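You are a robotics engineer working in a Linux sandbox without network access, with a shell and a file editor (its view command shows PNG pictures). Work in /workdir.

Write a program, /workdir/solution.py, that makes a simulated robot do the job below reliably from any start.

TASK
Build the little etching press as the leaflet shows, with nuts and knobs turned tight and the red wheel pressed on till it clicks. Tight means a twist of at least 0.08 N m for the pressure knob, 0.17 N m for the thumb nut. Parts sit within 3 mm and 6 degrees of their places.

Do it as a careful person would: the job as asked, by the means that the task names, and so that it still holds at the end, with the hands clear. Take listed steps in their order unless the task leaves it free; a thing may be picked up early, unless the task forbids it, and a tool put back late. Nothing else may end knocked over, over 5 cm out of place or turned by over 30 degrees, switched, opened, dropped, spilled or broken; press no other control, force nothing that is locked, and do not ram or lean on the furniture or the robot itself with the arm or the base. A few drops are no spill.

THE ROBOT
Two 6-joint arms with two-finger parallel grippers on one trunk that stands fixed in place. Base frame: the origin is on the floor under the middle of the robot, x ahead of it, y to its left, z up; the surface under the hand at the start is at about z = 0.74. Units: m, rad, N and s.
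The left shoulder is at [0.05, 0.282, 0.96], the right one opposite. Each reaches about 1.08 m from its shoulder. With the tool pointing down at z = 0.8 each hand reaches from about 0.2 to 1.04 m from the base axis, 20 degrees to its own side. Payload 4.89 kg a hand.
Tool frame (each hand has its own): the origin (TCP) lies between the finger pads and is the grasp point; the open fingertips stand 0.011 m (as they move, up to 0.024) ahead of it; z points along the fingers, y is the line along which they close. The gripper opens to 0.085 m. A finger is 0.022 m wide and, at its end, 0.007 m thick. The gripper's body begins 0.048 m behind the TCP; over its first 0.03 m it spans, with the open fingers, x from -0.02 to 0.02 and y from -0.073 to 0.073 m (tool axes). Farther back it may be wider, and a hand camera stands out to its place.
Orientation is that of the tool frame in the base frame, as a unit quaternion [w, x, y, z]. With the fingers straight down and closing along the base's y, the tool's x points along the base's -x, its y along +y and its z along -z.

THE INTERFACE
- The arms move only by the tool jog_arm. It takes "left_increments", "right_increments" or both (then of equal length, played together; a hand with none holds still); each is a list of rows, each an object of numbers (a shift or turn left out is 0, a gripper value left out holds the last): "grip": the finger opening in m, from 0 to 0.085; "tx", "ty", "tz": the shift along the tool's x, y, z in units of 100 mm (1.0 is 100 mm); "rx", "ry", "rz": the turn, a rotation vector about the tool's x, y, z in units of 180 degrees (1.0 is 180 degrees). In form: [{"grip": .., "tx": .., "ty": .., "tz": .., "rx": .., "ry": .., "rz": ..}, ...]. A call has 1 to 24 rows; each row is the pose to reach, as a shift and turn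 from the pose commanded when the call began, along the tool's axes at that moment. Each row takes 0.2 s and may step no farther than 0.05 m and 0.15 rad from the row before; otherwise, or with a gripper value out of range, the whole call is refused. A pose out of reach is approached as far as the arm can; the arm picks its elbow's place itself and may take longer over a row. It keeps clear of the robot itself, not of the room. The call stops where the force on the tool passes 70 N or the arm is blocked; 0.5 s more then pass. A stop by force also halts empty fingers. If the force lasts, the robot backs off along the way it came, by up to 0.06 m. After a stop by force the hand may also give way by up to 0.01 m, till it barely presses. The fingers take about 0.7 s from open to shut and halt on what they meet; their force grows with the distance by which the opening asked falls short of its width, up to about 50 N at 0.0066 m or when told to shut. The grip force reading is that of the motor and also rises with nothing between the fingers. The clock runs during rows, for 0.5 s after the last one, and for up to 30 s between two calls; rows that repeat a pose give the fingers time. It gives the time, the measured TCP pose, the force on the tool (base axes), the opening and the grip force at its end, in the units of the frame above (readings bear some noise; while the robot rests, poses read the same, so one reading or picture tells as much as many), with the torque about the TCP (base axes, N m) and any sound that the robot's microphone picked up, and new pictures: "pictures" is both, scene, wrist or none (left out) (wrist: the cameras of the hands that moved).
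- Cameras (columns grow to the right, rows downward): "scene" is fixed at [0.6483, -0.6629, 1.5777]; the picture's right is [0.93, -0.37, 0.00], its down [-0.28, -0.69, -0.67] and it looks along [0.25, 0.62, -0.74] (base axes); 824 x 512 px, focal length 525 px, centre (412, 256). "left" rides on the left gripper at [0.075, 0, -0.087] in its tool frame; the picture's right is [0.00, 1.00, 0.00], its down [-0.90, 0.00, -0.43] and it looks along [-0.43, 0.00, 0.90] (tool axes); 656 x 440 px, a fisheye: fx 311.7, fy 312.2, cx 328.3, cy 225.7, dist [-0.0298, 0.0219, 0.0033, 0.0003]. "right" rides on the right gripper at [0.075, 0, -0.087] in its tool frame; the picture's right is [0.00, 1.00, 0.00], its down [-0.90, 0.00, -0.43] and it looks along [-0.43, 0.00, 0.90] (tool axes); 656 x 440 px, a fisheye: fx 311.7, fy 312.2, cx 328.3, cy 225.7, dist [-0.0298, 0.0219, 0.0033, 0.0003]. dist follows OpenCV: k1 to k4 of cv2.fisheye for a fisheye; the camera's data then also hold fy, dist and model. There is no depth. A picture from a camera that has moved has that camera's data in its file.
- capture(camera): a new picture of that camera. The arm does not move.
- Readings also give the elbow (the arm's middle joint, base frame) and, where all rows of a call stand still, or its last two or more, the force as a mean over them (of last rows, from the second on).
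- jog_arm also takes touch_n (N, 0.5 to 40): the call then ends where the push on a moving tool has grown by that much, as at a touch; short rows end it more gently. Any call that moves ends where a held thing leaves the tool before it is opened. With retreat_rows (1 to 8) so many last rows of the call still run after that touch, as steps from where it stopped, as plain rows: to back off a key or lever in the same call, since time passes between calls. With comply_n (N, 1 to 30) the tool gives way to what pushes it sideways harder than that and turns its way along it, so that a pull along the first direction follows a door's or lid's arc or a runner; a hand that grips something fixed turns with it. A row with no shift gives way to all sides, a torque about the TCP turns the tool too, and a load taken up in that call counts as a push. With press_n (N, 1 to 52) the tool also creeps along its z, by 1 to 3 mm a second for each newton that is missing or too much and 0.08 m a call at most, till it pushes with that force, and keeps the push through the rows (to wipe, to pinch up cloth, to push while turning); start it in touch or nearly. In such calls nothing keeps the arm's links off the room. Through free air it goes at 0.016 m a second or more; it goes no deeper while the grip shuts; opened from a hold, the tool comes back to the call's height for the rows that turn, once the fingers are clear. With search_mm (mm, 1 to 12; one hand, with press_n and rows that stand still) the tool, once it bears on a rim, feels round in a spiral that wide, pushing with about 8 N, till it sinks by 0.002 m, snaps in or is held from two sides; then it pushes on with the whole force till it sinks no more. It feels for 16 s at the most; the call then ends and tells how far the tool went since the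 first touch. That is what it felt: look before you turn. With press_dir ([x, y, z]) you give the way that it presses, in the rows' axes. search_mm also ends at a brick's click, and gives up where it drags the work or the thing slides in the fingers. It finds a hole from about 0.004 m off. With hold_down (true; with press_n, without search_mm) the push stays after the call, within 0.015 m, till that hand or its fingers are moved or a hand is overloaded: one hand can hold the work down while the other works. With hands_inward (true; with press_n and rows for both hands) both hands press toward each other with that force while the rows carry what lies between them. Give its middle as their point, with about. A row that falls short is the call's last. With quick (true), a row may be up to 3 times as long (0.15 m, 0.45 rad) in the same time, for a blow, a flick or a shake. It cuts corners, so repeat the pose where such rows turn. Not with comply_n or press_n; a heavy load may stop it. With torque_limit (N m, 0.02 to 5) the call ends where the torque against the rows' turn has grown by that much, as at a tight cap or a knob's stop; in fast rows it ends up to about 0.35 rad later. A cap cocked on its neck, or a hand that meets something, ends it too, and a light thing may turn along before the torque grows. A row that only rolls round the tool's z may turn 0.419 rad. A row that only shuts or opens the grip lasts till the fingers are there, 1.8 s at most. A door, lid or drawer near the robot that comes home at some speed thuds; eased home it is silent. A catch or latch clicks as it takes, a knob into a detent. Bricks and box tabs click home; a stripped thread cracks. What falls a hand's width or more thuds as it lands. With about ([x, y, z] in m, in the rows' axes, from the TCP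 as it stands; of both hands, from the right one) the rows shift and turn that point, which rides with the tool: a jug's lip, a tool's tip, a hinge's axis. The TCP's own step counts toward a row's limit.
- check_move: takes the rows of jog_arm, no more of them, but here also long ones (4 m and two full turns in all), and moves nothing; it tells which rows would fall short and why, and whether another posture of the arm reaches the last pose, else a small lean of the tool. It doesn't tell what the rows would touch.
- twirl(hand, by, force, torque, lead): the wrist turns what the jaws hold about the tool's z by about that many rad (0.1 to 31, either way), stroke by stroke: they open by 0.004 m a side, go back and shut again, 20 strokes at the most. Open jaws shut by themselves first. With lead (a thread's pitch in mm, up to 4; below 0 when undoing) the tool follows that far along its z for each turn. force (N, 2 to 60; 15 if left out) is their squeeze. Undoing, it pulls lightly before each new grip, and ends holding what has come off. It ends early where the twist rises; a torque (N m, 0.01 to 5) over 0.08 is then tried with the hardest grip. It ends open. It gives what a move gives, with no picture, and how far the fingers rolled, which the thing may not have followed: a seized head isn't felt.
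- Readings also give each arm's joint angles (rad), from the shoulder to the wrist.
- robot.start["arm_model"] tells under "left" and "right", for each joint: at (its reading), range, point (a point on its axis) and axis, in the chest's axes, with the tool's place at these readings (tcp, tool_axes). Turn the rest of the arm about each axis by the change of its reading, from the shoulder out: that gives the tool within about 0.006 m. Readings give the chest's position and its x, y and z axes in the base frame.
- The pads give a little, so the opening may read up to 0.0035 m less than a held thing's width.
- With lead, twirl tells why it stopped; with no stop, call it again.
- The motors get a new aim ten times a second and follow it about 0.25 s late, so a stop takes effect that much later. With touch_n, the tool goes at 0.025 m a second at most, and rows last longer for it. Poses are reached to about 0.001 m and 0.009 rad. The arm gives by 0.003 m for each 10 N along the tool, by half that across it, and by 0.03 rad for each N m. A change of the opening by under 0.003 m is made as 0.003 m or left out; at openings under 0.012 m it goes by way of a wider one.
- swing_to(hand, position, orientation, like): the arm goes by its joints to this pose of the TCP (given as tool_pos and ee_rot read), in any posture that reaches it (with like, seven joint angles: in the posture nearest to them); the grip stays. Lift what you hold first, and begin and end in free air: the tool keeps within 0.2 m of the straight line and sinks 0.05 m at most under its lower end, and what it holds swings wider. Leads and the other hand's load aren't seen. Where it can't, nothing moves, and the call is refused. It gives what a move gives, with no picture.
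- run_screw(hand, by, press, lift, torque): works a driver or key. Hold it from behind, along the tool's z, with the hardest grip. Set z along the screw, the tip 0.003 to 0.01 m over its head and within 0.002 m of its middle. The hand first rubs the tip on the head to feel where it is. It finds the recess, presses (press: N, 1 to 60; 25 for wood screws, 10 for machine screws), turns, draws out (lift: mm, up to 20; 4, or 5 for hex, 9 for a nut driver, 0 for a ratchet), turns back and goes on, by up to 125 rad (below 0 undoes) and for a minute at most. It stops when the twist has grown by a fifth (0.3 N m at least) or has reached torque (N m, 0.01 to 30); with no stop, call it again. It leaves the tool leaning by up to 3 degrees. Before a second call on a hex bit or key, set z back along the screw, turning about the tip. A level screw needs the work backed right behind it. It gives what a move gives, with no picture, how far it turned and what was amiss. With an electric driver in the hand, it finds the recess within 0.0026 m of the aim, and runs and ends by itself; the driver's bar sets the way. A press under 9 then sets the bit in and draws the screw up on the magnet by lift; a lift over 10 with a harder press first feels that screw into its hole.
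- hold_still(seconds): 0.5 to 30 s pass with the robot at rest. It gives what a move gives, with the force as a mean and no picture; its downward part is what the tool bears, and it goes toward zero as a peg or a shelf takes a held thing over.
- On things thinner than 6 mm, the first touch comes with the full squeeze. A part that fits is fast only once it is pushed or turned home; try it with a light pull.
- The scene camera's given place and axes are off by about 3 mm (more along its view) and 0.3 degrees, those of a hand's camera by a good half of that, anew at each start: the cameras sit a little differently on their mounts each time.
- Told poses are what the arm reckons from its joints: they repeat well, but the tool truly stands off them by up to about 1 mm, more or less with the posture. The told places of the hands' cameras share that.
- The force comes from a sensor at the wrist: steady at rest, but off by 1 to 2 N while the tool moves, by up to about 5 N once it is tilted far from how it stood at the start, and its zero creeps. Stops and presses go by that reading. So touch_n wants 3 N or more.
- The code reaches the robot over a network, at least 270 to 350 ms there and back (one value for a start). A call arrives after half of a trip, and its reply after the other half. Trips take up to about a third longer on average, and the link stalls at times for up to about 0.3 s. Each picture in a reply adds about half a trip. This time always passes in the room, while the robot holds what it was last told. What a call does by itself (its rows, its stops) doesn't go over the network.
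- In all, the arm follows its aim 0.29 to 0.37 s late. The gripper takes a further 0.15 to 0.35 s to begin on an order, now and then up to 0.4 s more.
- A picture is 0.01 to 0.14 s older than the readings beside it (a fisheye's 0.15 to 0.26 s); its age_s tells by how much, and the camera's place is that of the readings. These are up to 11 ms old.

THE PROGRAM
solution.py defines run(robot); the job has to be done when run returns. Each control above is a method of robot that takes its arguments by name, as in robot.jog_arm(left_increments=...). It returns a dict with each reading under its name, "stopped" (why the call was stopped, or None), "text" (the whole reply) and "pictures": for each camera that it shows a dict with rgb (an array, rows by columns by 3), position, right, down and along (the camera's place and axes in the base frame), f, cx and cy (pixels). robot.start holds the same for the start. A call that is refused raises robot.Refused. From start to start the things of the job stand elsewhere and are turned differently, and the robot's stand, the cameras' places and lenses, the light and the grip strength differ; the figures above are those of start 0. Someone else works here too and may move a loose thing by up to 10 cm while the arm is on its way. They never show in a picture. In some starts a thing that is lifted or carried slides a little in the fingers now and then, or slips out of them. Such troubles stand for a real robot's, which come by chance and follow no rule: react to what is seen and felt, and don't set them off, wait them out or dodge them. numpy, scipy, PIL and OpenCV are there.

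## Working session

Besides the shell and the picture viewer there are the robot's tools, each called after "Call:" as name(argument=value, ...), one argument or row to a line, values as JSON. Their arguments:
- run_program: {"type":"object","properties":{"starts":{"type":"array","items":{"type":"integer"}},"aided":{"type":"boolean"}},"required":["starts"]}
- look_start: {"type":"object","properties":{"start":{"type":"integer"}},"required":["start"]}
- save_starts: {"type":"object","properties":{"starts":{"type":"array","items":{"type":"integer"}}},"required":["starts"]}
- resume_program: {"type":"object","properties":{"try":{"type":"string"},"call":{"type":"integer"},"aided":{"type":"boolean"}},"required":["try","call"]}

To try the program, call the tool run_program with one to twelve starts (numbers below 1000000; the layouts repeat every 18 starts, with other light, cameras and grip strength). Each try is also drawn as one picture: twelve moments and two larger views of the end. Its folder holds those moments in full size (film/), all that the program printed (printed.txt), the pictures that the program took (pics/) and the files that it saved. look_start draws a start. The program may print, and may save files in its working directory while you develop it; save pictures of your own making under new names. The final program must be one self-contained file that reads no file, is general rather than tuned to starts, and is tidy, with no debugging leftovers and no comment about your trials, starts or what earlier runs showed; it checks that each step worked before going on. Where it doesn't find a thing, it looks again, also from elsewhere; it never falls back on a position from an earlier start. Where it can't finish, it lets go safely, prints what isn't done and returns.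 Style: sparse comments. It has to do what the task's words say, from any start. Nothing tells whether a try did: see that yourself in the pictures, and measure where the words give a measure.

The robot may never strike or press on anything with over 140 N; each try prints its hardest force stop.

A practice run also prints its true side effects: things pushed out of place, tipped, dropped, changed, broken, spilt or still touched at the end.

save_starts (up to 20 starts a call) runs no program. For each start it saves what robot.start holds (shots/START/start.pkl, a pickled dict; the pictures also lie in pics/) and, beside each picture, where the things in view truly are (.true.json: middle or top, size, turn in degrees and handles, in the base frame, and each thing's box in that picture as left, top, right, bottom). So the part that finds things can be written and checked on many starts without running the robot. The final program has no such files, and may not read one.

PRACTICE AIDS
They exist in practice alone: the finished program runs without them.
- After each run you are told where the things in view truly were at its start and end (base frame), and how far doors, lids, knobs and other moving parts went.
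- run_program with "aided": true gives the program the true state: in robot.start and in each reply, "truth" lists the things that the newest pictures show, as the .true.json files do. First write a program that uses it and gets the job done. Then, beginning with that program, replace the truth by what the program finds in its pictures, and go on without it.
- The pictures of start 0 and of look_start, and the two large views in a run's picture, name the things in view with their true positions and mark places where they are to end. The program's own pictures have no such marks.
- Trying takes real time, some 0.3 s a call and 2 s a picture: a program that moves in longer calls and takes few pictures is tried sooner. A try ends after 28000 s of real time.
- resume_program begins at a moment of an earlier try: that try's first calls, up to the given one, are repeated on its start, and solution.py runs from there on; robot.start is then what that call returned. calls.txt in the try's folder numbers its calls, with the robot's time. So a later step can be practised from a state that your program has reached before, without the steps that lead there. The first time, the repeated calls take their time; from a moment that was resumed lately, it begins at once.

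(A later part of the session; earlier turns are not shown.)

```bash
cd /workdir; cat src/a_geom.py src/b_view.py src/c_parts.py
```

```text
"""Builds the little etching press with two arms, guided by the hand cameras."""
import collections
import functools
import itertools

import cv2
import numpy as np
from scipy.spatial.transform import Rotation

MM = 0.001
X, Y, Z = np.eye(3)


# ---------------------------------------------------------------- geometry

def unit(v):
    v = np.asarray(v, float)
    return v / (np.linalg.norm(v, axis=-1, keepdims=True) + 1e-12)


def dot(a, b):
    return (a * b).sum(-1)


def spin(vector):
    return cv2.Rodrigues(np.asarray(vector, float))[0]


def turn(axis, degrees):
    return spin(unit(axis) * np.radians(degrees))


def rotvec(R):
    return Rotation.from_matrix(R).as_rotvec()


def pose(p=(0, 0, 0), R=np.eye(3)):
    T = np.eye(4)
    T[:3, :3], T[:3, 3] = R, p
    return T


def inverse(T):
    return pose(-T[:3, :3].T @ T[:3, 3], T[:3, :3].T)


def apply(T, points):
    return np.asarray(points) @ T[:3, :3].T + T[:3, 3]


def shifted(T, by):
    return pose(T[:3, 3] + by, T[:3, :3])


def turned(T, R, about=None):
    about = T[:3, 3] if about is None else about
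    return pose(about + R @ (T[:3, 3] - about), R @ T[:3, :3])


def angle(a, b):
    return np.degrees(np.arccos(np.clip(unit(a) @ unit(b), -1, 1)))


def align(a, b):
    """The smallest rotation that takes direction a to b."""
    axis = np.cross(a, b)
    return turn(axis if np.linalg.norm(axis) > 1e-9 else np.cross(a, [0.6, 0.48, 0.64]), angle(a, b))


def gap(A, B):
    return np.linalg.norm(A[:3, 3] - B[:3, 3]), np.linalg.norm(rotvec(A[:3, :3].T @ B[:3, :3]))


def between(A, B, share):
    R = A[:3, :3] @ spin(rotvec(A[:3, :3].T @ B[:3, :3]) * share)
    return pose(A[:3, 3] + (B[:3, 3] - A[:3, 3]) * share, R)


def span(limits):
    return (-limits, limits) if np.isscalar(limits) else limits


def box(x, y, z, look):
    """A box between limits in mm; one number stands for plus and minus."""
    ends = np.array([span(x), span(y), span(z)], float) * MM
    return False, np.eye(3), ends.mean(1), (ends[:, 1] - ends[:, 0]) / 2, look


def rod(axis, limits, radius, look, at=(0, 0, 0)):
    """A cylinder along an axis, in mm."""
    low, high = span(limits)
    centre = (np.array(at, float) + axis * (low + high) / 2) * MM
    return True, align(Z, axis), centre, np.array([radius, radius, (high - low) / 2]) * MM, look


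class Shape:
    """A set of boxes and cylinders."""

    def __init__(self, solids):
        self.solids = list(solids)
        self.round, self.R, self.c, self.half, self.look = (np.array(a) for a in zip(*self.solids))

    def at(self, T):
        return Shape(zip(self.round, T[:3, :3] @ self.R, apply(T, self.c), self.half, self.look))

    def __add__(self, other):
        return Shape(self.solids + other.solids)

    def near(self, point, reach):
        keep = np.linalg.norm(self.c - point, axis=1) - np.linalg.norm(self.half, axis=1) < reach
        keep[0] = True
        return Shape(itertools.compress(self.solids, keep))

    def distance(self, points):
        """Signed distance of each point to the nearest solid."""
        q = (points[None] - self.c[:, None]) @ self.R
        d = np.abs(q) - self.half[:, None]
        d[self.round, :, 0] = np.hypot(q[self.round, :, 0], q[self.round, :, 1]) - self.half[self.round, :1]
        d[self.round, :, 1] = -1
        return (np.linalg.norm(np.maximum(d, 0), axis=2) + np.minimum(d.max(2), 0)).min(0)

    def cast(self, eye, rays):
        """Distance, solid and surface normal where each ray first hits."""
        o, d, h = (eye - self.c)[:, None] @ self.R, rays[None] @ self.R + 1e-12, self.half[:, None]
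        middle, spread = -o / d, h / np.abs(d)
        r = self.round
        a = d[r, :, 0] ** 2 + d[r, :, 1] ** 2
        b = (o[r, :, 0] * d[r, :, 0] + o[r, :, 1] * d[r, :, 1]) / a
        square = b * b - (o[r, :, 0] ** 2 + o[r, :, 1] ** 2 - h[r, :, 0] ** 2) / a
        middle[r, :, :2] = -b[..., None]
        spread[r, :, :2] = (np.sign(square) * np.sqrt(np.abs(square)))[..., None]
        enter = middle - spread
        t = enter.max(2)
        t[(t > (middle + spread).min(2)) | (t < 0)] = 9.0
        solid, ray = t.argmin(0), np.arange(len(rays))
        t, face, local = t[solid, ray], enter[solid, ray].argmax(1), d[solid, ray]
        normal = -np.eye(3)[face] * np.sign(local)
        wall = r[solid] & (face < 2)
        normal[wall] = unit((o[solid, 0] + local * t[:, None])[wall] * [1, 1, 0])
        return t, solid, (self.R[solid] @ normal[..., None])[..., 0]

    def edges(self, eye, step):
        """Points and tangents along all edges and outlines, hidden ones included."""
        points, tangents = [], []
        for is_round, R, c, h, _ in self.solids:
            h, lines = h + 0.02 * MM, []
            if is_round:
                a = np.linspace(0, 2 * np.pi, max(12, int(2 * np.pi * h[0] / step)), endpoint=False)
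                ring = np.stack([np.cos(a), np.sin(a), 0 * a], 1)
                e = (eye - c) @ R
                for end in (-1, 1) if h[2] > 0.5 * MM else (np.sign(e[2]),):
                    points.append((ring * h[0] + Z * h[2] * end) @ R.T + c)
                    tangents.append(ring[:, [1, 0, 2]] * [-1, 1, 0] @ R.T)
                if np.hypot(*e[:2]) > h[0]:
                    for a in np.arctan2(e[1], e[0]) + np.arccos(h[0] / np.hypot(*e[:2])) * np.array([-1, 1]):
                        lines.append((np.array([np.cos(a), np.sin(a), 0]) * h[0], 2))
            else:
                lines = [(np.roll([0, a, b], k) * h, k) for k in range(3) for a in (-1, 1) for b in (-1, 1)]
            for start, k in lines:
                count = int(2 * h[k] / step + 0.3)
                if count:
                    along = ((np.arange(count) + 0.5) / count * 2 - 1) * h[k]
                    points.append(R @ start + c + along[:, None] * R[:, k])
                    tangents.append(np.tile(R[:, k], (count, 1)))
        return np.vstack(points), np.vstack(tangents)

    def showing(self, eye, points, tangents):
        """Which of these edge points the shape itself lets the eye see as edges."""
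        depth = np.linalg.norm(points - eye, axis=1)
        aside = unit(np.cross(points - eye, tangents)) * 0.25 * MM
        (t0, _, _), (t1, s1, n1), (t2, s2, n2) = (self.cast(eye, unit(points + aside * k - eye)) for k in (0, 1, -1))
        keep = (t0 > depth - 0.4 * MM) & (np.minimum(t1, t2) < 8) & (np.abs(dot(unit(points - eye), tangents)) < 0.97)
        return keep & ((np.abs(t1 - t2) > 4 * MM) | (dot(n1, n2) < 0.7) | (self.look[s1] != self.look[s2]))

    def outline(self, view, others, step):
        """The edges that show in a picture, as points and tangents."""
        eye = view.eye
        points, tangents = self.edges(eye, step)
        keep = view.inside(view.project(points))
        if keep.any():
            keep[keep] = self.showing(eye, points[keep], tangents[keep])
        depth = np.linalg.norm(points - eye, axis=1)
        aside = unit(np.cross(points - eye, tangents)) * 1.25 * MM
        for cover, wide in ((others, 0), (view.hand, 1), (view.hand, -1)):
            if cover and keep.any():
                keep[keep] = cover.cast(eye, unit(points + aside * wide - eye)[keep])[0] > depth[keep] - 1.5 * MM
        return points[keep], tangents[keep]

    def skin(self, step):
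        """Points all over the surface."""
        points = []
        for is_round, R, c, h, _ in self.solids:
            axes = [np.linspace(-1, 1, int(np.ceil(2 * s / step)) + 1) for s in h]
            p = np.stack(np.meshgrid(*axes), -1).reshape(-1, 3)
            p = p[np.abs(p).max(1) > 0.999]
            if is_round:
                p[:, :2] = unit(p[:, :2]) * np.abs(p[:, :2]).max(1, keepdims=True)
            points.append(p * h @ R.T + c)
        return np.vstack(points)


class Wire:
    """Straight edges that are always in sight."""

    def __init__(self, ends):
        self.ends = np.asarray(ends, float)

    def at(self, T):
        return Wire(apply(T, self.ends))

    def outline(self, view, others, step):
        lines = [np.linspace(a, b, int(np.linalg.norm(b - a) / step) + 2) for a, b in self.ends]
        return np.vstack(lines), np.vstack([np.tile(unit(p[-1] - p[0]), (len(p), 1)) for p in lines])


# ---------------------------------------------------------------- cameras

class View:
    """A picture with its camera's pose and lens."""

    def __init__(self, picture):
        u, _, vt = np.linalg.svd(np.array([picture["right"], picture["down"], picture["along"]], float).T)
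        self.T = pose(picture["position"], u @ vt)
        self.focal = np.array([picture["f"], picture.get("fy", picture["f"])], float)
        self.centre = np.array([picture["cx"], picture["cy"]], float)
        self.lens = np.array(picture["dist"], float) if picture.get("model") == "fisheye" else None
        self.rgb = picture["rgb"]
        self.soft = cv2.GaussianBlur(self.rgb.astype(np.uint16) * 256, (0, 0), 0.7)
        self.hand = None

    def moved(self, T):
        other = object.__new__(View)
        other.__dict__.update(self.__dict__)
        other.T = T @ self.T
        other.hand = self.hand and self.hand.at(T)
        return other

    @property
    def eye(self):
        return self.T[:3, 3]

    def bend(self, theta):
        t, k = theta * theta, self.lens
        return 1 + t * (k[0] + t * (k[1] + t * (k[2] + t * k[3])))

    def project(self, points):
        q = (points - self.eye) @ self.T[:3, :3]
        if self.lens is None:
            return q[..., :2] / np.maximum(q[..., 2:], 1e-6) * self.focal + self.centre
        r = np.hypot(q[..., :1], q[..., 1:2]) + 1e-12
        theta = np.arctan2(r, q[..., 2:])
        return q[..., :2] / r * theta * self.bend(theta) * self.focal + self.centre

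    def inside(self, uv, margin=4):
        rows, columns = self.rgb.shape[:2]
        ok = (uv > margin).all(-1) & (uv < [columns - 1 - margin, rows - 1 - margin]).all(-1)
        return ok if self.lens is None else ok & (np.linalg.norm((uv - self.centre) / self.focal, axis=-1) < 1.0)

    def colours(self, uv):
        flat = uv.reshape(-1, 2).astype(np.float32)
        padded = np.resize(flat, (len(flat) // 512 + 1, 512, 2))
        found = cv2.remap(self.soft, padded, None, cv2.INTER_LINEAR, borderMode=cv2.BORDER_REPLICATE)
        return found.reshape(-1, 3)[:len(flat)].reshape(uv.shape[:-1] + (3,)) / np.float32(256)

    def rays(self, uv):
        q = (uv - self.centre) / self.focal
        theta = r = np.linalg.norm(q, axis=-1, keepdims=True) + 1e-12
        for _ in range(6):
            theta = np.arctan(r) if self.lens is None else r / self.bend(theta)
        return np.concatenate([q / r * np.sin(theta), np.cos(theta)], -1) @ self.T[:3, :3].T

    def open_sight(self):
        """Which pixels show something other than the hand, at a quarter of the picture's size."""
        rows, columns = self.rgb.shape[:2]
        uv = np.stack(np.meshgrid(np.arange(1.5, columns, 4), np.arange(1.5, rows, 4)), -1)
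        clear = self.inside(uv)
        if self.hand:
            clear[clear] = self.hand.cast(self.eye, self.rays(uv[clear]))[0] > 8
        return cv2.erode(clear.astype(np.uint8), np.ones((3, 3), np.uint8)) > 0

    def shows(self, uv):
        cell = np.clip(uv / 4, 0, np.array(self.open_sight.shape[::-1]) - 1).astype(int)
        return self.inside(uv) & self.open_sight[cell[..., 1], cell[..., 0]]

    def across(self, points, tangents, reach):
        """Edge strength every half pixel across each edge, and the pixels that a shift of its point makes."""
        uv = self.project(points)
        along = unit(self.project(points + tangents * 1e-5) - uv)
        normal = along[:, ::-1] * [1, -1]
        line = uv[:, None] + normal[:, None] * np.arange(-reach - 1, reach + 1.1, 0.5)[:, None]
        left, mid, right = (self.colours(line + along[:, None] * k) for k in (-1.5, 0, 1.5))
        mean = (left + mid + right) / 3
        change = np.linalg.norm(mean[:, 3:-1] - mean[:, 1:-3], axis=2)
        sideways = np.linalg.norm(right - left, axis=2)[:, 2:-2] / 3
        slope = np.stack([((self.project(points + axis * 1e-5) - uv) * normal).sum(1) for axis in np.eye(3)], 1)
        return change, sideways, slope / 1e-5


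def edge_peaks(change, sideways, count=3):
    """Place in pixels and weight of the clearest edges on each profile."""
    before, mid, after = change[:, :-2], change[:, 1:-1], change[:, 2:]
    clear = np.maximum(mid - 1.5 * sideways[:, 1:-1] - 1, 0) * ((mid > before) & (mid >= after))
    place = np.arange(mid.shape[1]) - (mid.shape[1] - 1) / 2
    place = (place + (before - after) / (2 * np.minimum(before + after - 2 * mid, -1e-6))) / 2
    best = np.argsort(-clear, axis=1)[:, :count]
    clear = np.take_along_axis(clear, best, 1)
    return np.clip(np.take_along_axis(place, best, 1), -99, 99), clear / (clear + 6)


def twist(shift=(), about=(), mm=1.0, degrees=1.0):
    """Rows of the ways a thing may be off: along and about the given axes, each by its usual amount."""
    rows = [np.r_[a * MM * mm, 0, 0, 0] for a in shift] + [np.r_[0, 0, 0, a * np.radians(degrees)] for a in about]
    return np.array(rows)


def nudge(T, motion):
    return pose(T[:3, 3] + motion[:3], spin(motion[3:]) @ T[:3, :3])


def measure(views, shape, T, others, reach, step):
    """For all edge points: profiles, and pixels per unit of motion of the shape."""
    placed, found = shape.at(T), []
    for view in views:
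        points, tangents = placed.outline(view, others, step)
        if len(points):
            change, sideways, slope = view.across(points, tangents, reach)
            found.append((change, sideways, np.hstack([slope, np.cross(points - T[:3, 3], slope)])))
    return [np.vstack(a) for a in zip(*found)]


def fit(views, shape, T, freedom, others=None, reaches=(8, 3), step=2.5 * MM):
    """Moves the shape within its freedom till its edges lie on the pictures'. Gives the pose and their support."""
    total, support = np.zeros(len(freedom)), 0.0
    draws = np.random.default_rng(0).normal(size=(1500, len(freedom)))
    for reach in reaches:
        found = measure(views, shape, T, others, reach, step)
        if not found or len(found[0]) < 12:
            return T, 0.0
        change, sideways, J = found[0], found[1], found[2] @ freedom.T
        place, weight = edge_peaks(change, sideways)
        x = np.zeros(len(freedom))
        if reach > 4:
            grid = np.arange(-reach - 1, reach + 1.1, 0.5)
            field = (weight[..., None] * np.exp(-(grid - place[..., None]) ** 2 / 3)).max(1)
            scale = np.minimum(1, 0.4 * reach / (np.sqrt((J ** 2).mean(0)) + 1e-9))
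            for shrink in (1, 0.35):
                tries = np.vstack([x, x + draws * scale * shrink])
                cells = (np.rint((some @ J.T + reach + 1) * 2).astype(int) for some in np.array_split(tries, 10))
                score = np.hstack([field[np.arange(len(J)), np.clip(c, 0, len(grid) - 1)].sum(1) for c in cells])
                x = tries[(score - ((tries + total) ** 2).sum(1)).argmax()]
        for sigma in (1.6, 1.3, 1.0, 0.8, 0.7, 0.7, 0.6, 0.6):
            share = weight * np.exp(-(place - (J @ x)[:, None]) ** 2 / (2 * sigma ** 2))
            trust = share / (share.sum(1, keepdims=True) + 0.15) * weight / 2
            x = np.linalg.solve((J.T * trust.sum(1)) @ J + np.eye(len(x)), J.T @ (trust * place).sum(1) - total)
        support = float((weight * np.exp(-(place - (J @ x)[:, None]) ** 2 / 2)).max(1).mean())
        total += x
        T = nudge(T, x @ freedom)
    return T, support


# ---------------------------------------------------------------- the hand

HALF_OUTLINE = np.array([
    [(-11, 42.7, -21), (-11, 42.7, 6)], [(-7, 42.6, 10.8), (7, 42.6, 10.8)], [(10, 44.3, 8.9), (10, 48.3, 9)],
    [(11, 49, 7), (11, 49.1, 2)], [(11, 44.5, -26.5), (11, 49, -26.6)], [(11, 8.2, -49.1), (11, 14.7, -49.1)],
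    [(11, 1.3, -50.8), (11, 6.4, -49.5)], [(19.5, 29.4, -49.5), (19.5, 20.9, -59.4)]]) * MM
OPEN_HAND = Wire(np.vstack([HALF_OUTLINE, HALF_OUTLINE * [1, -1, 1]]))


def mount_error(views):
    """Where the open fingers seem to stand, in views that are given in the tool's frame."""
    freedom = twist((X, Y, Z), (X, Y, Z), 1.5, 0.17)
    starts = [pose(np.array(p) * MM) for p in itertools.product((-2, 2), repeat=3)]
    found = [fit(views[:2], OPEN_HAND, T, freedom, reaches=(12, 6, 3), step=1.5 * MM) for T in starts]
    best = max(found, key=lambda f: f[1])[0]
    return fit(views, OPEN_HAND, pose(best[:3, 3]), freedom, reaches=(3, 3, 2), step=0.5 * MM)


def tip_of(width):
    """How far the fingertips stand ahead of the TCP at this opening."""
    return (np.sqrt(57.5 ** 2 - (width / MM / 2 - 5.7) ** 2) - 33) * MM


def link(a, b, half_x, thickness):
    a, b = np.r_[0, a] * MM, np.r_[0, b] * MM
    half = np.array([half_x * MM, thickness / 2 * MM, np.linalg.norm(b - a) / 2])
    return False, align(Z, unit(b - a)), (a + b) / 2, half, "hand"


@functools.lru_cache(maxsize=None)
def hand_model(width_mm):
    """The hand at this opening, with points on the fingertips and on the rest."""
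    h, t = width_mm / 2, tip_of(width_mm * MM) / MM
    tips, rest = [], [box(20, 42, (-90, -48), "hand"), rod(Z, (-245, -92), 39, "hand"),
                      box((-55, -30), 20, (-120, -80), "hand"), box((64, 100), 16, (-113, -80), "hand"),
                      box((36, 72), 9, (-122, -97), "hand")]
    for s in (-1, 1):
        elbow = (s * (63 + h * 0.12), -62 - h * 0.5)
        tips += [box(11, sorted((s * h, s * (h + 7.5))), (t - 37.5, t), "hand"),
                 box(8, sorted((s * h, s * (h + 13))), (t - 38, t - 6), "hand"),
                 box(11, sorted((s * h, s * (h + 13))), (t - 38, t - 14), "hand")]
        rest += [link((s * (h + 4), t - 45), (s * (h + 31), t - 47), 13.5, 14),
                 link((s * (h + 27), t - 45), elbow, 13.5, 12), link(elbow, (s * 35, -80), 10, 16),
                 link((s * (h + 9), t - 50), (s * 13, -77), 19.5, 12)]
    return Shape(tips + rest), Shape(tips).skin(5.5 * MM), Shape(rest).skin(16 * MM)


def hand_at(width):
    return hand_model(int(round(width / MM)))


# ---------------------------------------------------------------- the kit
# All in the axes of the finished press: x along the rollers, away from the wheel; y along the bed; z up.

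PAIRS = list(itertools.product((-1, 1), repeat=2))
STUD_TOP = 146 * MM
RACK_TOP, BOARD_TOP, TABLE_TOP = -4.3 * MM, -12 * MM, -21 * MM

BASE = Shape([box(57, 100, (-10, 0), "blue")]
             + [box(29.3, sorted((k * 78, k * 92)), (0, 50), "blue") for k in (-1, 1)]
             + [box(sorted((j * 29.3, j * 35.7)), sorted((k * 78, k * 92)), (0, 55.5), "blue") for j, k in PAIRS]
             + [rod(Z, (0, 146), 2.8, "steel", (j * 45, k * 40, 0)) for j, k in PAIRS])
HOLDER = Shape([box((-170, -140), (-370, -270), (-12, 8), "rack")]
               + [rod(Z, (7.5, 8.1), 4.8, "dark", (-155, y, 0)) for y in (-350, -290)])
BOARD = Shape([box((-205, 145), 400, (-21, -12), "wood")])
RACKS = Shape([box((45, 95), (y - 18, y + 18), (-12, -7), "rack") for y in (-171, -241)]
              + [box((105 + k * 10.7 - 3, 105 + k * 10.7 + 3), (y - 40, y + 40), (-12, -2), "rack")
                 for y in (200, 335) for k in (-1, 1)]
              + [box((81 + k * 11 - 3, 81 + k * 11 + 3), (-355, -307), (-12, 0), "rack") for k in (-1, 1)])
RESTS = Shape(box((x - 20, x + 20), (270 + k * y - 6, 270 + k * y + 6), (-12, -4), "rack")
              for x, y in ((-152, 50), (-67, 50), (22, 70)) for k in (-1, 1))
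TABLE = Shape([box((-265, 500), 900, (-50, -21), "table")])
KEEP_OUT = Shape([(False, turn(Y, 25), np.array([0.262, -0.25, 0.105]), np.array([0.05, 0.3, 0.2]), "air"),
                  box(250, (450, 900), (-19, 60), "air")])
FURNITURE = TABLE + BOARD + HOLDER + RACKS + RESTS


def patch(x, y, z):
    """Points, in mm, where the finger pads may bear."""
    axes = [np.linspace(*span(s), int(np.ptp(span(s)) / 1.5) + 1) for s in (x, y, z)]
    return np.stack(np.meshgrid(*axes), -1).reshape(-1, 3)


class Hold:
    """A way to close the fingers on a part: along which axis, how wide, and around which points."""

    def __init__(self, axis, width, anchors, bearing, depths, asides=(0,), cost=0.0):
        self.axis, self.width, self.cost = axis, width * MM, cost
        self.anchors, self.bearing = np.array(anchors, float) * MM, bearing * MM
        self.offsets = [(d * MM, u * MM) for d in depths for u in asides]


class Kind:
    """A kind of part: its shape, the ways to hold it, the sides that may lie up (the handiest first), its symmetry."""

    def __init__(self, name, solids, middle, holds, ups=(Z,), axis=None, flips=True, racked=False):
        self.name, self.shape, self.holds, self.ups, self.racked = name, Shape(solids), holds, ups, racked
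        self.middle = np.array(middle, float) * MM
        self.skin = self.shape.skin(4 * MM)
        self.size = np.ptp(self.skin, axis=0).max()
        self.core = Shape((r, R, c, h - 2 * MM, look) for r, R, c, h, look in solids if h.min() > 2 * MM).skin(6 * MM)
        spins = [turn(axis, a) for a in range(0, 360, 15)] if axis is not None else [np.eye(3)]
        self.alike = np.array([pose(R=F @ S) for F in ([np.eye(3), turn(Z, 180)] if flips else [np.eye(3)])
                               for S in spins])


def slab(name, length, width, height, look, places):
    hold = Hold(X, width, [(0, k * y, height) for y in places for k in (-1, 1)], patch(0, length / 2, (0, height)),
                (1, 2.2, 3.6) if height < 6 else (5, 7, 10))
    return Kind(name, [box(width / 2, length / 2, (0, height), look)], (0, 0, height / 2), [hold], racked=True)


ROLLER = [rod(X, 33, 16, "steel"), rod(X, 37, 9, "steel"), rod(X, 54, 6.5, "steel")]
ROLLER_HOLD = Hold(Y, 32, [(x, 0, 0) for x in (-18, -12, -6, 0, 6, 12, 18)], patch(33, 0, 1.5), (5, 8))
FRAME_LEGS = np.vstack([patch(0, (-52, -8), (60, 119)), patch(0, (8, 52), (60, 119))])
CORNERS = (-6, 0, 6)
MAKESHIFT = 20.0  # the cost of a hold that only serves to turn a part over

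FRAME = Kind("side frame",
             [box(7, 7.4, (0, 26), "blue")] + [box(7, sorted((k * 7.4, k * 52)), (0, 119), "blue") for k in (-1, 1)]
             + [rod(Z, (118.5, 119.1), 3.3, "dark", (0, k * 40, 0)) for k in (-1, 1)],
             (0, 0, 57), [Hold(X, 14, [(0, y, 119) for y in (-22, -10, 0, 10, 22)], FRAME_LEGS, (22, 30)),
                          Hold(Y, 44.6, [(7, k * 29.7, z) for k in (-1, 1) for z in (58, 85)], patch(7, 0, (26, 119)),
                               (-4, -2.5, -1, 1, 3, 5.5), cost=MAKESHIFT)], (Z, X))
DRIVE_ROLLER = Kind("drive roller", ROLLER + [rod(X, (-72, -54), 4.8, "brass")], (0, 0, 0), [ROLLER_HOLD],
                    axis=X, flips=False)
TOP_ROLLER = Kind("top roller", ROLLER, (0, 0, 0), [ROLLER_HOLD], axis=X)
BED = slab("press bed", 210, 56, 8, "brown", (62, 63.5, 65, 105))
GREY_FELT = slab("grey felt", 160, 52, 5, "grey", (70, 73, 76))
CREAM_FELT = slab("cream felt", 160, 52, 5, "cream", (70, 73, 76))
BLOCK = Kind("bearing block",
             [box(7.8, 6.8, (0, 22), "brass"), rod(Z, (21.5, 22.1), 4, "slate")]
             + [box(sorted((k * 7.8, k * 10.5)), 13, (4, 22), "brass") for k in (-1, 1)], (0, 0, 12),
             [Hold(X, 21, [(0, 0, 13)], patch(0, 13, (4, 22)), (-3, -1, 1, 4, 7), CORNERS),
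              Hold(Y, 26, [(0, 0, 13)], np.vstack([patch((k * 9, k * 9), 0, (4, 22)) for k in (-1, 1)]),
                   (-1, 1, 4, 7), (-4, 0, 4), 1.0)], (Z, X, Y, -Z))
BAR = Kind("bridge bar",
           [box(9, 52, (0, 12), "steel"), rod(Z, (11.5, 12.05), 8, "bush"), rod(Z, (11.5, 12.1), 4, "dark")]
           + [rod(Z, (11.5, 12.1), 3.7, "dark", (0, k * 40, 0)) for k in (-1, 1)]
           + [rod(Z, (-0.1, 0.5), 3.7, "dark", (0, k * 40, 0)) for k in (-1, 0, 1)], (0, 0, 6),
           [Hold(X, 18, [(0, y, 6) for y in (-54, -40, -20, 0, 20, 40, 54)], patch(0, 52, (0, 12)), (-1, 1.5, 4), CORNERS),
            Hold(Z, 12, [(0, y, 6) for y in (-25, 0, 25)], patch(9, 52, 0), (-2, 1, 4), cost=MAKESHIFT)], (Z, Y, X, -Z))
NUT = Kind("thumb nut",
           [rod(Z, (4, 13), 12.4, "brass"), rod(Z, (0, 4), 7, "brass"), rod(Z, (12.5, 13.1), 2.9, "dark"),
            rod(Z, (-0.1, 0.5), 2.9, "dark")], (0, 0, 8),
           [Hold(X, 24.4, [(0, 0, 8.5)], patch(0, 1.5, (4, 13)), (-1, 0.5, 2, 3.5, 5, 6.7, 9), CORNERS)], (Z, X, -Z), Z, False)
KNOB = Kind("pressure knob",
            [rod(Z, (34, 46), 13.3, "black"), rod(Z, (18, 34), 6, "steel"), rod(Z, (0, 18), 3.7, "steel")], (0, 0, 30),
            [Hold(X, 26.6, [(0, 0, 40)], patch(0, 1.5, (34, 46)), (2, 4, 6, 9), CORNERS),
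             Hold(X, 12, [(0, 0, 24)], patch(0, 1.5, (18, 34)), (-1, 1, 3), CORNERS, MAKESHIFT)],
            (X + 0.29 * Z, -Z, Z), Z, False)
WHEEL = Kind("red wheel", [rod(X, 7, 26.9, "red"), rod(X, (-8.5, 0), 9, "brass")], (0, 0, 0),
             [Hold(Y, 54, [(0, 0, 0)], patch(7, 0, 1.5), (1, 3, 5, 8, 11), CORNERS)], (-X, Z, X), X, False)
```

```bash
cd /workdir; cat src/d_arm.py src/e_plan.py
```

```text
# ---------------------------------------------------------------- the arms

class Trouble(Exception):
    """A step did not work out."""


class Mistaken(Trouble):
    """A part was found to lie otherwise than planned for."""


UPPER_ARM, FOREARM, SIDEWAYS, WRIST, HAND_LENGTH = 0.425, 0.392, 0.134, 0.1, 0.242
JOINTS = [0, 1, 3, 4, 5, 6]
WIDE_OPEN = 0.085


class Arm:
    def __init__(self, robot, name):
        self.robot, self.name, self.side = robot, name, 1 if name == "right" else -1
        model = robot.start["arm_model"][name]
        self.root = np.array(model["point"][0]) + robot.start["chest position"]
        self.limits = np.array(model["range"])[JOINTS] + [0.1, -0.1]
        self.limits[2, 0], self.limits[4] = 0.3, (0.5, np.pi - 0.5)
        self.clicked = False
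        self.read(robot.start)
        self.mount = inverse(self.T) @ View(robot.start["pictures"][name]).T
        self.aim, self.opening, self.part = self.T, WIDE_OPEN, None

    def read(self, reply):
        self.reply = reply
        self.clicked |= any(sound in str(reply.get("heard")) for sound in ("snap", "click"))
        value = lambda key: np.array(reply[f"{self.name}_{key}"], float)
        self.T = pose(value("tool_pos"), Rotation.from_quat(np.roll(value("ee_rot"), -1)).as_matrix())
        self.force, self.torque = value("wrist_force"), value("wrist_torque")
        self.width, self.q = float(value("width")), value("joint angles")[JOINTS]
        return reply

    def joints_for(self, T):
        """Joint angles with the elbow up for one or many poses; NaN where out of reach."""
        x, z = T[..., :3, 0], T[..., :3, 2]
        w = T[..., :3, 3] - HAND_LENGTH * z - self.root
        with np.errstate(invalid="ignore"):
            heading = np.arctan2(w[..., 1], w[..., 0]) - self.side * np.arcsin(SIDEWAYS / np.hypot(w[..., 0], w[..., 1]))
            u = np.stack([np.cos(heading), np.sin(heading), 0 * heading], -1)
            v = np.cross(Z, u)
            n = unit(np.cross(z, v))
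            out, up = dot(w - WRIST * n, u), (w - WRIST * n)[..., 2]
            elbow = np.arccos((out ** 2 + up ** 2 - UPPER_ARM ** 2 - FOREARM ** 2) / (2 * UPPER_ARM * FOREARM))
            lift = np.arctan2(out, up) - np.arctan2(FOREARM * np.sin(elbow), UPPER_ARM + FOREARM * np.cos(elbow))
            q = np.stack([self.side * heading, lift, elbow, lift + elbow + np.arctan2(n[..., 2], dot(n, u)),
                          np.arccos(self.side * dot(z, v)),
                          self.side * np.arctan2(dot(np.cross(x, n), z), -dot(x, n))], -1)
            q[~((q > self.limits[:, 0]) & (q < self.limits[:, 1])).all(-1)] = np.nan
        return q

    def links_at(self, q):
        """The tool's pose at these joint angles, and points along the forearm and wrist."""
        u = turn(Z, np.degrees(self.side * q[0])) @ X
        v, fore, dip = np.cross(Z, u), q[1] + q[2], q[1] + q[2] - q[3]
        elbow = self.root + UPPER_ARM * (np.sin(q[1]) * u + np.cos(q[1]) * Z)
        end = elbow + FOREARM * (np.sin(fore) * u + np.cos(fore) * Z)
        n = np.cos(dip) * u - np.sin(dip) * Z
        z = self.side * v * np.cos(q[4]) + np.cross(v, n) * np.sin(q[4])
        x = spin(z * self.side * q[5]) @ -n
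        bend = end + self.side * SIDEWAYS * v
        T = pose(bend + WRIST * n + HAND_LENGTH * z, np.array([x, np.cross(z, x), z]).T)
        return T, np.array([(elbow + end) / 2, end, (end + bend) / 2, bend])

    def reaches(self, T):
        return not np.isnan(self.joints_for(T)[0])

    def drawn_in(self, T):
        """The nearest pose toward the shoulder that the arm reaches."""
        inward = unit((self.root - T[:3, 3]) * [1, 1, 0])
        return next((P for P in (shifted(T, inward * d) for d in np.arange(0, 0.2, 0.005)) if self.reaches(P)), None)

    def row(self, T):
        step = inverse(self.aim) @ T
        values = np.r_[step[:3, 3] * 10, rotvec(step[:3, :3]) / np.pi]
        return dict(zip(("tx", "ty", "tz", "rx", "ry", "rz"), map(float, values)))

    def follow(self, path, opening=None, look=False, closing=None, **options):
        """Plays poses as rows. Gives the reason if the robot stopped early."""
        while path:
            now, path = path[:24], path[24:]
            rows = [self.row(T) for T in now]
            if opening is not None:
                self.opening = rows[0]["grip"] = float(np.clip(opening, 0, WIDE_OPEN))
            if closing is not None and not path:
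                self.opening = rows[-1]["grip"] = float(closing)
            if look and not path:
                options["pictures"] = "wrist"
            try:
                self.read(self.robot.jog_arm(**{f"{self.name}_increments": rows}, **options))
            except self.robot.Refused as refusal:
                raise Trouble(f"a move was refused: {refusal}") from refusal
            far, wide = gap(now[-1], self.T)
            if self.reply["stopped"] or "press_n" in options or far > 6 * MM or wide > 0.04:
                self.aim = self.T
            else:
                self.aim = now[-1] if options.keys() - {"pictures"} else between(now[-1], self.T, 0.25)
            if self.reply["stopped"]:
                return self.reply["stopped"]
        return None

    def line(self, T, step=0.04, start=None):
        start = self.aim if start is None else start
        far, wide = gap(start, T)
        count = int(max(far / step, wide / 0.13)) + 1
        return [between(start, T, (k + 1) / count) for k in range(count)]

    def move(self, T, step=0.04, **options):
        return self.follow(self.line(T, step), **options)

    def grip(self, opening, **options):
        return self.follow([self.aim], opening, **options)

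    def press(self, way, force, rows=2, **options):
        """Creeps along a direction till the hand pushes with this force."""
        direction = [float(v) for v in unit(way) @ self.aim[:3, :3]]
        return self.follow([self.aim] * rows, press_n=force, press_dir=direction, **options)

    def view(self):
        """The newest picture of this hand's camera, taken now if the last reply has none."""
        picture = self.reply.get("pictures", {}).get(self.name)
        view = View(picture or self.robot.capture(camera=self.name)["pictures"][self.name])
        view.camera, view.tool, view.T = self.name, self.T, self.T @ self.mount
        view.hand = hand_at(self.width)[0].at(self.T)
        return view

    def calibrate(self, views):
        """Corrects the camera's mount by where the open fingers show in these views, and the views with it."""
        error, support = mount_error([view.moved(inverse(view.tool)) for view in views])
        if support > 0.5:
            self.mount = inverse(error) @ self.mount
        for view in views:
            view.T = view.tool @ self.mount
        return views


# ---------------------------------------------------------------- planning

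DOWN = np.diag([-1.0, 1.0, -1.0])
LEANS = sorted({s * a for a in (0, 8, 15, 22, 30, 38, 45, 52, 60, 75, 90, 105, 120, 135, 150, 165, 180)
                for s in (-1, 1)} - {-180})
HOVER = 0.04


class Part:
    def __init__(self, kind, T, way=Z * HOVER):
        self.kind, self.T, self.way, self.built, self.doubted = kind, T, way, False, False
        self.grip = self.planned = self.width = self.origin = None

    @property
    def middle(self):
        return apply(self.T, self.kind.middle)

    @property
    def shape(self):
        return self.kind.shape.at(self.T)

    @property
    def side_up(self):
        """Which of its kind's ways of lying is nearest to the part's."""
        return ((self.T @ self.kind.alike)[:, 2, :3] @ unit(self.kind.ups).T).max(0).argmax()

    @property
    def ready(self):
        """Whether it may go straight to its seat: on its side, a part's top is easily taken for its bottom."""
        return self.side_up == 0 or self.kind in (KNOB, WHEEL)


class Room:
    """Everything that a hand has to keep clear of."""

    def __init__(self, shape):
        self.shape = shape
        small = Shape(s for s in shape.solids if s[4] not in ("air", "table", "wood") and s[3].min() > 0.6 * MM)
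        self.points = small.edges(np.array([0.0, 0.0, 1.0]), 6 * MM)[0]

    def clearance(self, T, opening, load=None):
        """Free space around the hand at this pose, and around the points that it carries."""
        hand, tips, rest = hand_at(opening)
        centre = apply(T, [0, 0, -0.05])
        close = self.points[np.linalg.norm(self.points - centre, axis=1) < 0.16]
        free = min(0.05, self.shape.near(T[:3, 3], 0.11).distance(apply(T, tips)).min(),
                   self.shape.near(centre, 0.17).distance(apply(T, rest)).min() - 1.5 * MM)
        if len(close):
            free = min(free, hand.distance(apply(inverse(T), close)).min())
        if load is not None:
            free = min(free, self.shape.near(T[:3, 3], 0.25).distance(apply(T, load)).min())
        return free

    def admits(self, arm, T):
        """Whether the forearm and wrist keep clear with the hand at this pose."""
        return self.shape.distance(arm.links_at(arm.joints_for(T))[1]).min() > 0.1

    def along(self, path, opening, load, needs):
        """Whether each pose of a path has the free space it needs."""
        spare, last = -1.0, path[0]
        for T, need in zip(path, needs):
            far, wide = gap(last, T)
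            spare, last = spare - far - 0.17 * wide, T
            if spare < need:
                spare = self.clearance(T, opening, load)
                if spare < need:
                    return False
        return True


def joint_path(arm, start, goal, step):
    qa, qb = arm.joints_for(start), arm.joints_for(goal)
    qa = arm.q if np.isnan(qa[0]) else qa
    coarse = [arm.links_at(qa + (qb - qa) * s)[0] for s in np.linspace(0, 1, 9)]
    size = np.array([gap(a, b) for a, b in zip(coarse, coarse[1:])]).max(0) * 8
    count = int(max(size[0] / step, size[1] / (step * 3.2))) + 1
    return [arm.links_at(qa + (qb - qa) * k / count)[0] for k in range(1, count)] + [goal]


EXITS = [0 * Z] + [Z * rise for rise in (0.03, 0.07, 0.12, 0.17, 0.23, 0.29)] + [
    way * rise for way in (Z - 0.5 * X, Z - 1.5 * X, Z - 0.5 * Y, Z + 0.5 * Y) for rise in (0.04, 0.1, 0.2)]


def route(arm, room, goal, opening, step):
    """Poses that lead clear of everything to the goal: out, across and in."""
    load = None if arm.part is None else apply(inverse(arm.part.grip), arm.part.kind.shape.skin(9 * MM))
    ends = [(T[:3, 3], room.clearance(T, opening, load) - MM) for T in (arm.aim, goal)]

    def free(path, slope):
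        needs = [min(0.012, *(c + slope * np.linalg.norm(T[:3, 3] - p) for p, c in ends)) for T in path]
        return room.along(path, opening, load, needs)

    @functools.lru_cache(maxsize=None)
    def outside(end, k, slope):
        foot = (arm.aim, goal)[end]
        top = arm.drawn_in(shifted(foot, EXITS[k])) if k else foot
        return top if top is not None and (not k or free(arm.line(top, 0.01, foot), slope)) else None

    pairs = sorted(itertools.product(range(len(EXITS)), repeat=2), key=lambda ks: sum(np.abs(EXITS[k]).sum() for k in ks))
    for slope, (j, k) in itertools.product((0.2, 0.02), pairs):
        first, last = outside(0, j, slope), outside(1, k, slope)
        if first is not None and last is not None and free(joint_path(arm, first, last, 0.012), slope):
            out = arm.line(first, step) + [first] if j else []
            into = [last] + arm.line(goal, step, last) if k else []
            return out + joint_path(arm, first, last, step) + into
    raise Trouble("no free way for the arm")


@functools.lru_cache(maxsize=None)
def grips_of(kind):
    """Poses of the hand in the part's frame, their widths, and how poorly they hold."""
    found = []
    for hold in kind.holds:
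        tip = tip_of(hold.width)
        tips, rest = hand_at(hold.width + 4 * MM)[1], hand_at(hold.width)[2]
        for anchor, lean, (depth, aside) in itertools.product(hold.anchors, LEANS, hold.offsets):
            z = turn(hold.axis, lean) @ (-X if hold.axis is Z else -Z)
            x = np.cross(hold.axis, z)
            G = pose(anchor - z * (tip - depth) - x * aside, np.array([x, hold.axis, z]).T)
            on = apply(inverse(G), hold.bearing)[:, ::2]
            on = on[(np.abs(on[:, 0]) < 11 * MM) & (on[:, 1] < tip) & (on[:, 1] > tip - 37 * MM)]
            if len(on) < 6:
                continue
            spread = np.linalg.norm(on.std(0)) / MM
            lever = np.linalg.norm(on.mean(0) - apply(inverse(G), kind.middle)[::2]) / MM
            off_pad = np.abs(on[:, 0].mean()) / MM
            cost = hold.cost + (5 + lever / 8) / spread + off_pad / 12 + 8 / len(on)
            free = min(kind.shape.distance(apply(G, rest)).min() - 3 * MM, kind.shape.distance(apply(G, tips)).min())
            if spread > 1.5 and free > 0:
                found += [(G, hold.width, cost), (G @ pose(R=turn(Z, 180)), hold.width, cost)]
    return tuple(np.array(a) for a in zip(*found))


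def strain(arm, hands, *ways):
    """How awkward these poses of the hand are, there and shifted along each way; infinite if out of reach."""
    lean = np.degrees(np.arccos(np.clip(-hands[..., 2, 2], -1, 1)))
    cost = np.where(lean < 77, (lean / 45) ** 2 + 6 * hands[..., 2, 1] ** 2, np.inf)
    for way in (0 * Z,) + ways:
        moved = hands.copy()
        moved[..., :3, 3] += way
        q = arm.joints_for(moved)
        cost = cost + 4 * np.maximum(0.6 - q[..., 2], 0) + 0.04 * q[..., 5] ** 2 + np.maximum(np.abs(q[..., 5]) - 2.5, 0)
    return np.where(np.isnan(cost), np.inf, cost)


class Stop:
    """Where a part is taken or left: its possible poses there, and the straight way in from free space."""

    def __init__(self, poses, way, spare, margin=1.0 * MM):
        self.poses, self.way, self.spare, self.margin = np.array(poses), way, spare, margin

    def costs(self, arm, room, grips, widths):
        hands = self.poses[None] @ grips[:, None]
        cost = strain(arm, hands, self.way)
        ok = np.nonzero(np.isfinite(cost))
        if len(ok[0]):
            w = widths[ok[0]][:, None]
            corners = np.array([(x * 11 * MM, y, 1) for x, y in PAIRS]) * np.stack(
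                [np.ones_like(w), w / 2 + 5 * MM, tip_of(w)], -1)
            points = corners @ hands[ok][:, :3, :3].swapaxes(1, 2) + hands[ok][:, None, :3, 3]
            near = room.shape.near(points.mean((0, 1)), np.ptp(points, axis=(0, 1)).max())
            free = np.concatenate([near.distance(p) for p in np.array_split(points.reshape(-1, 3), len(w) // 900 + 1)])
            free = free.reshape(-1, 4).min(1)
            cost[ok] += np.where(free > self.margin, np.maximum(0, 1.5 - free / 0.002), np.inf)
        return hands, cost

    def way_for(self, hand):
        """The way in, bent into the plane of the fingers so that they pass the part."""
        return self.way - hand[:3, 1] * (hand[:3, 1] @ self.way)

    def opening(self, room, own, hand, width):
        """The widest opening with which the hand gets in and out here, or None. The part has its own shape in the hand."""
        way = self.way_for(hand)
        path = [shifted(hand, way * s) for s in np.linspace(0, 1, int(np.linalg.norm(way) / 0.008) + 2)]
        needs = [self.margin] * len(path)
        openings = (width + s for s in self.spare if own.distance(hand_at(width + s)[1]).min() > 0)
        if room.along(path, width, None, needs):
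            return next((opening for opening in openings if room.along(path, opening, None, needs)), None)
        return None


Visit = collections.namedtuple("Visit", "T way opening")
Plan = collections.namedtuple("Plan", "cost arm grip width visits")


def plan_grip(arms, room, kind, choices, stops):
    """The best arm and grip that suit all the stops, or None."""
    grips, widths, base = choices
    tables = [[stop.costs(arm, room, grips, widths) for stop in stops] for arm in arms]
    totals = np.array([base + sum(cost.min(1) for _, cost in table) for table in tables])
    checked = {}
    for _ in range(5000):
        a, g = np.unravel_index(totals.argmin(), totals.shape)
        if not np.isfinite(totals[a, g]):
            break
        visits = []
        for s, (stop, (hands, cost)) in enumerate(zip(stops, tables[a])):
            k = cost[g].argmin()
            hand, way = hands[g, k], stop.way_for(hands[g, k])
            key = (s, widths[g], np.round(hand, 5).tobytes())
            if key not in checked:
                checked[key] = stop.opening(room, kind.shape.at(inverse(grips[g])), hand, widths[g])
            if checked[key] is None or not room.admits(arms[a], hand) or not arms[a].reaches(shifted(hand, way)):
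                cost[g, k] = np.inf
                totals[a, g] = base[g] + sum(c[g].min() for _, c in tables[a])
                break
            visits.append(Visit(stop.poses[k], way, checked[key]))
        else:
            return Plan(totals[a, g], arms[a], grips[g], widths[g], visits)
    return None
```

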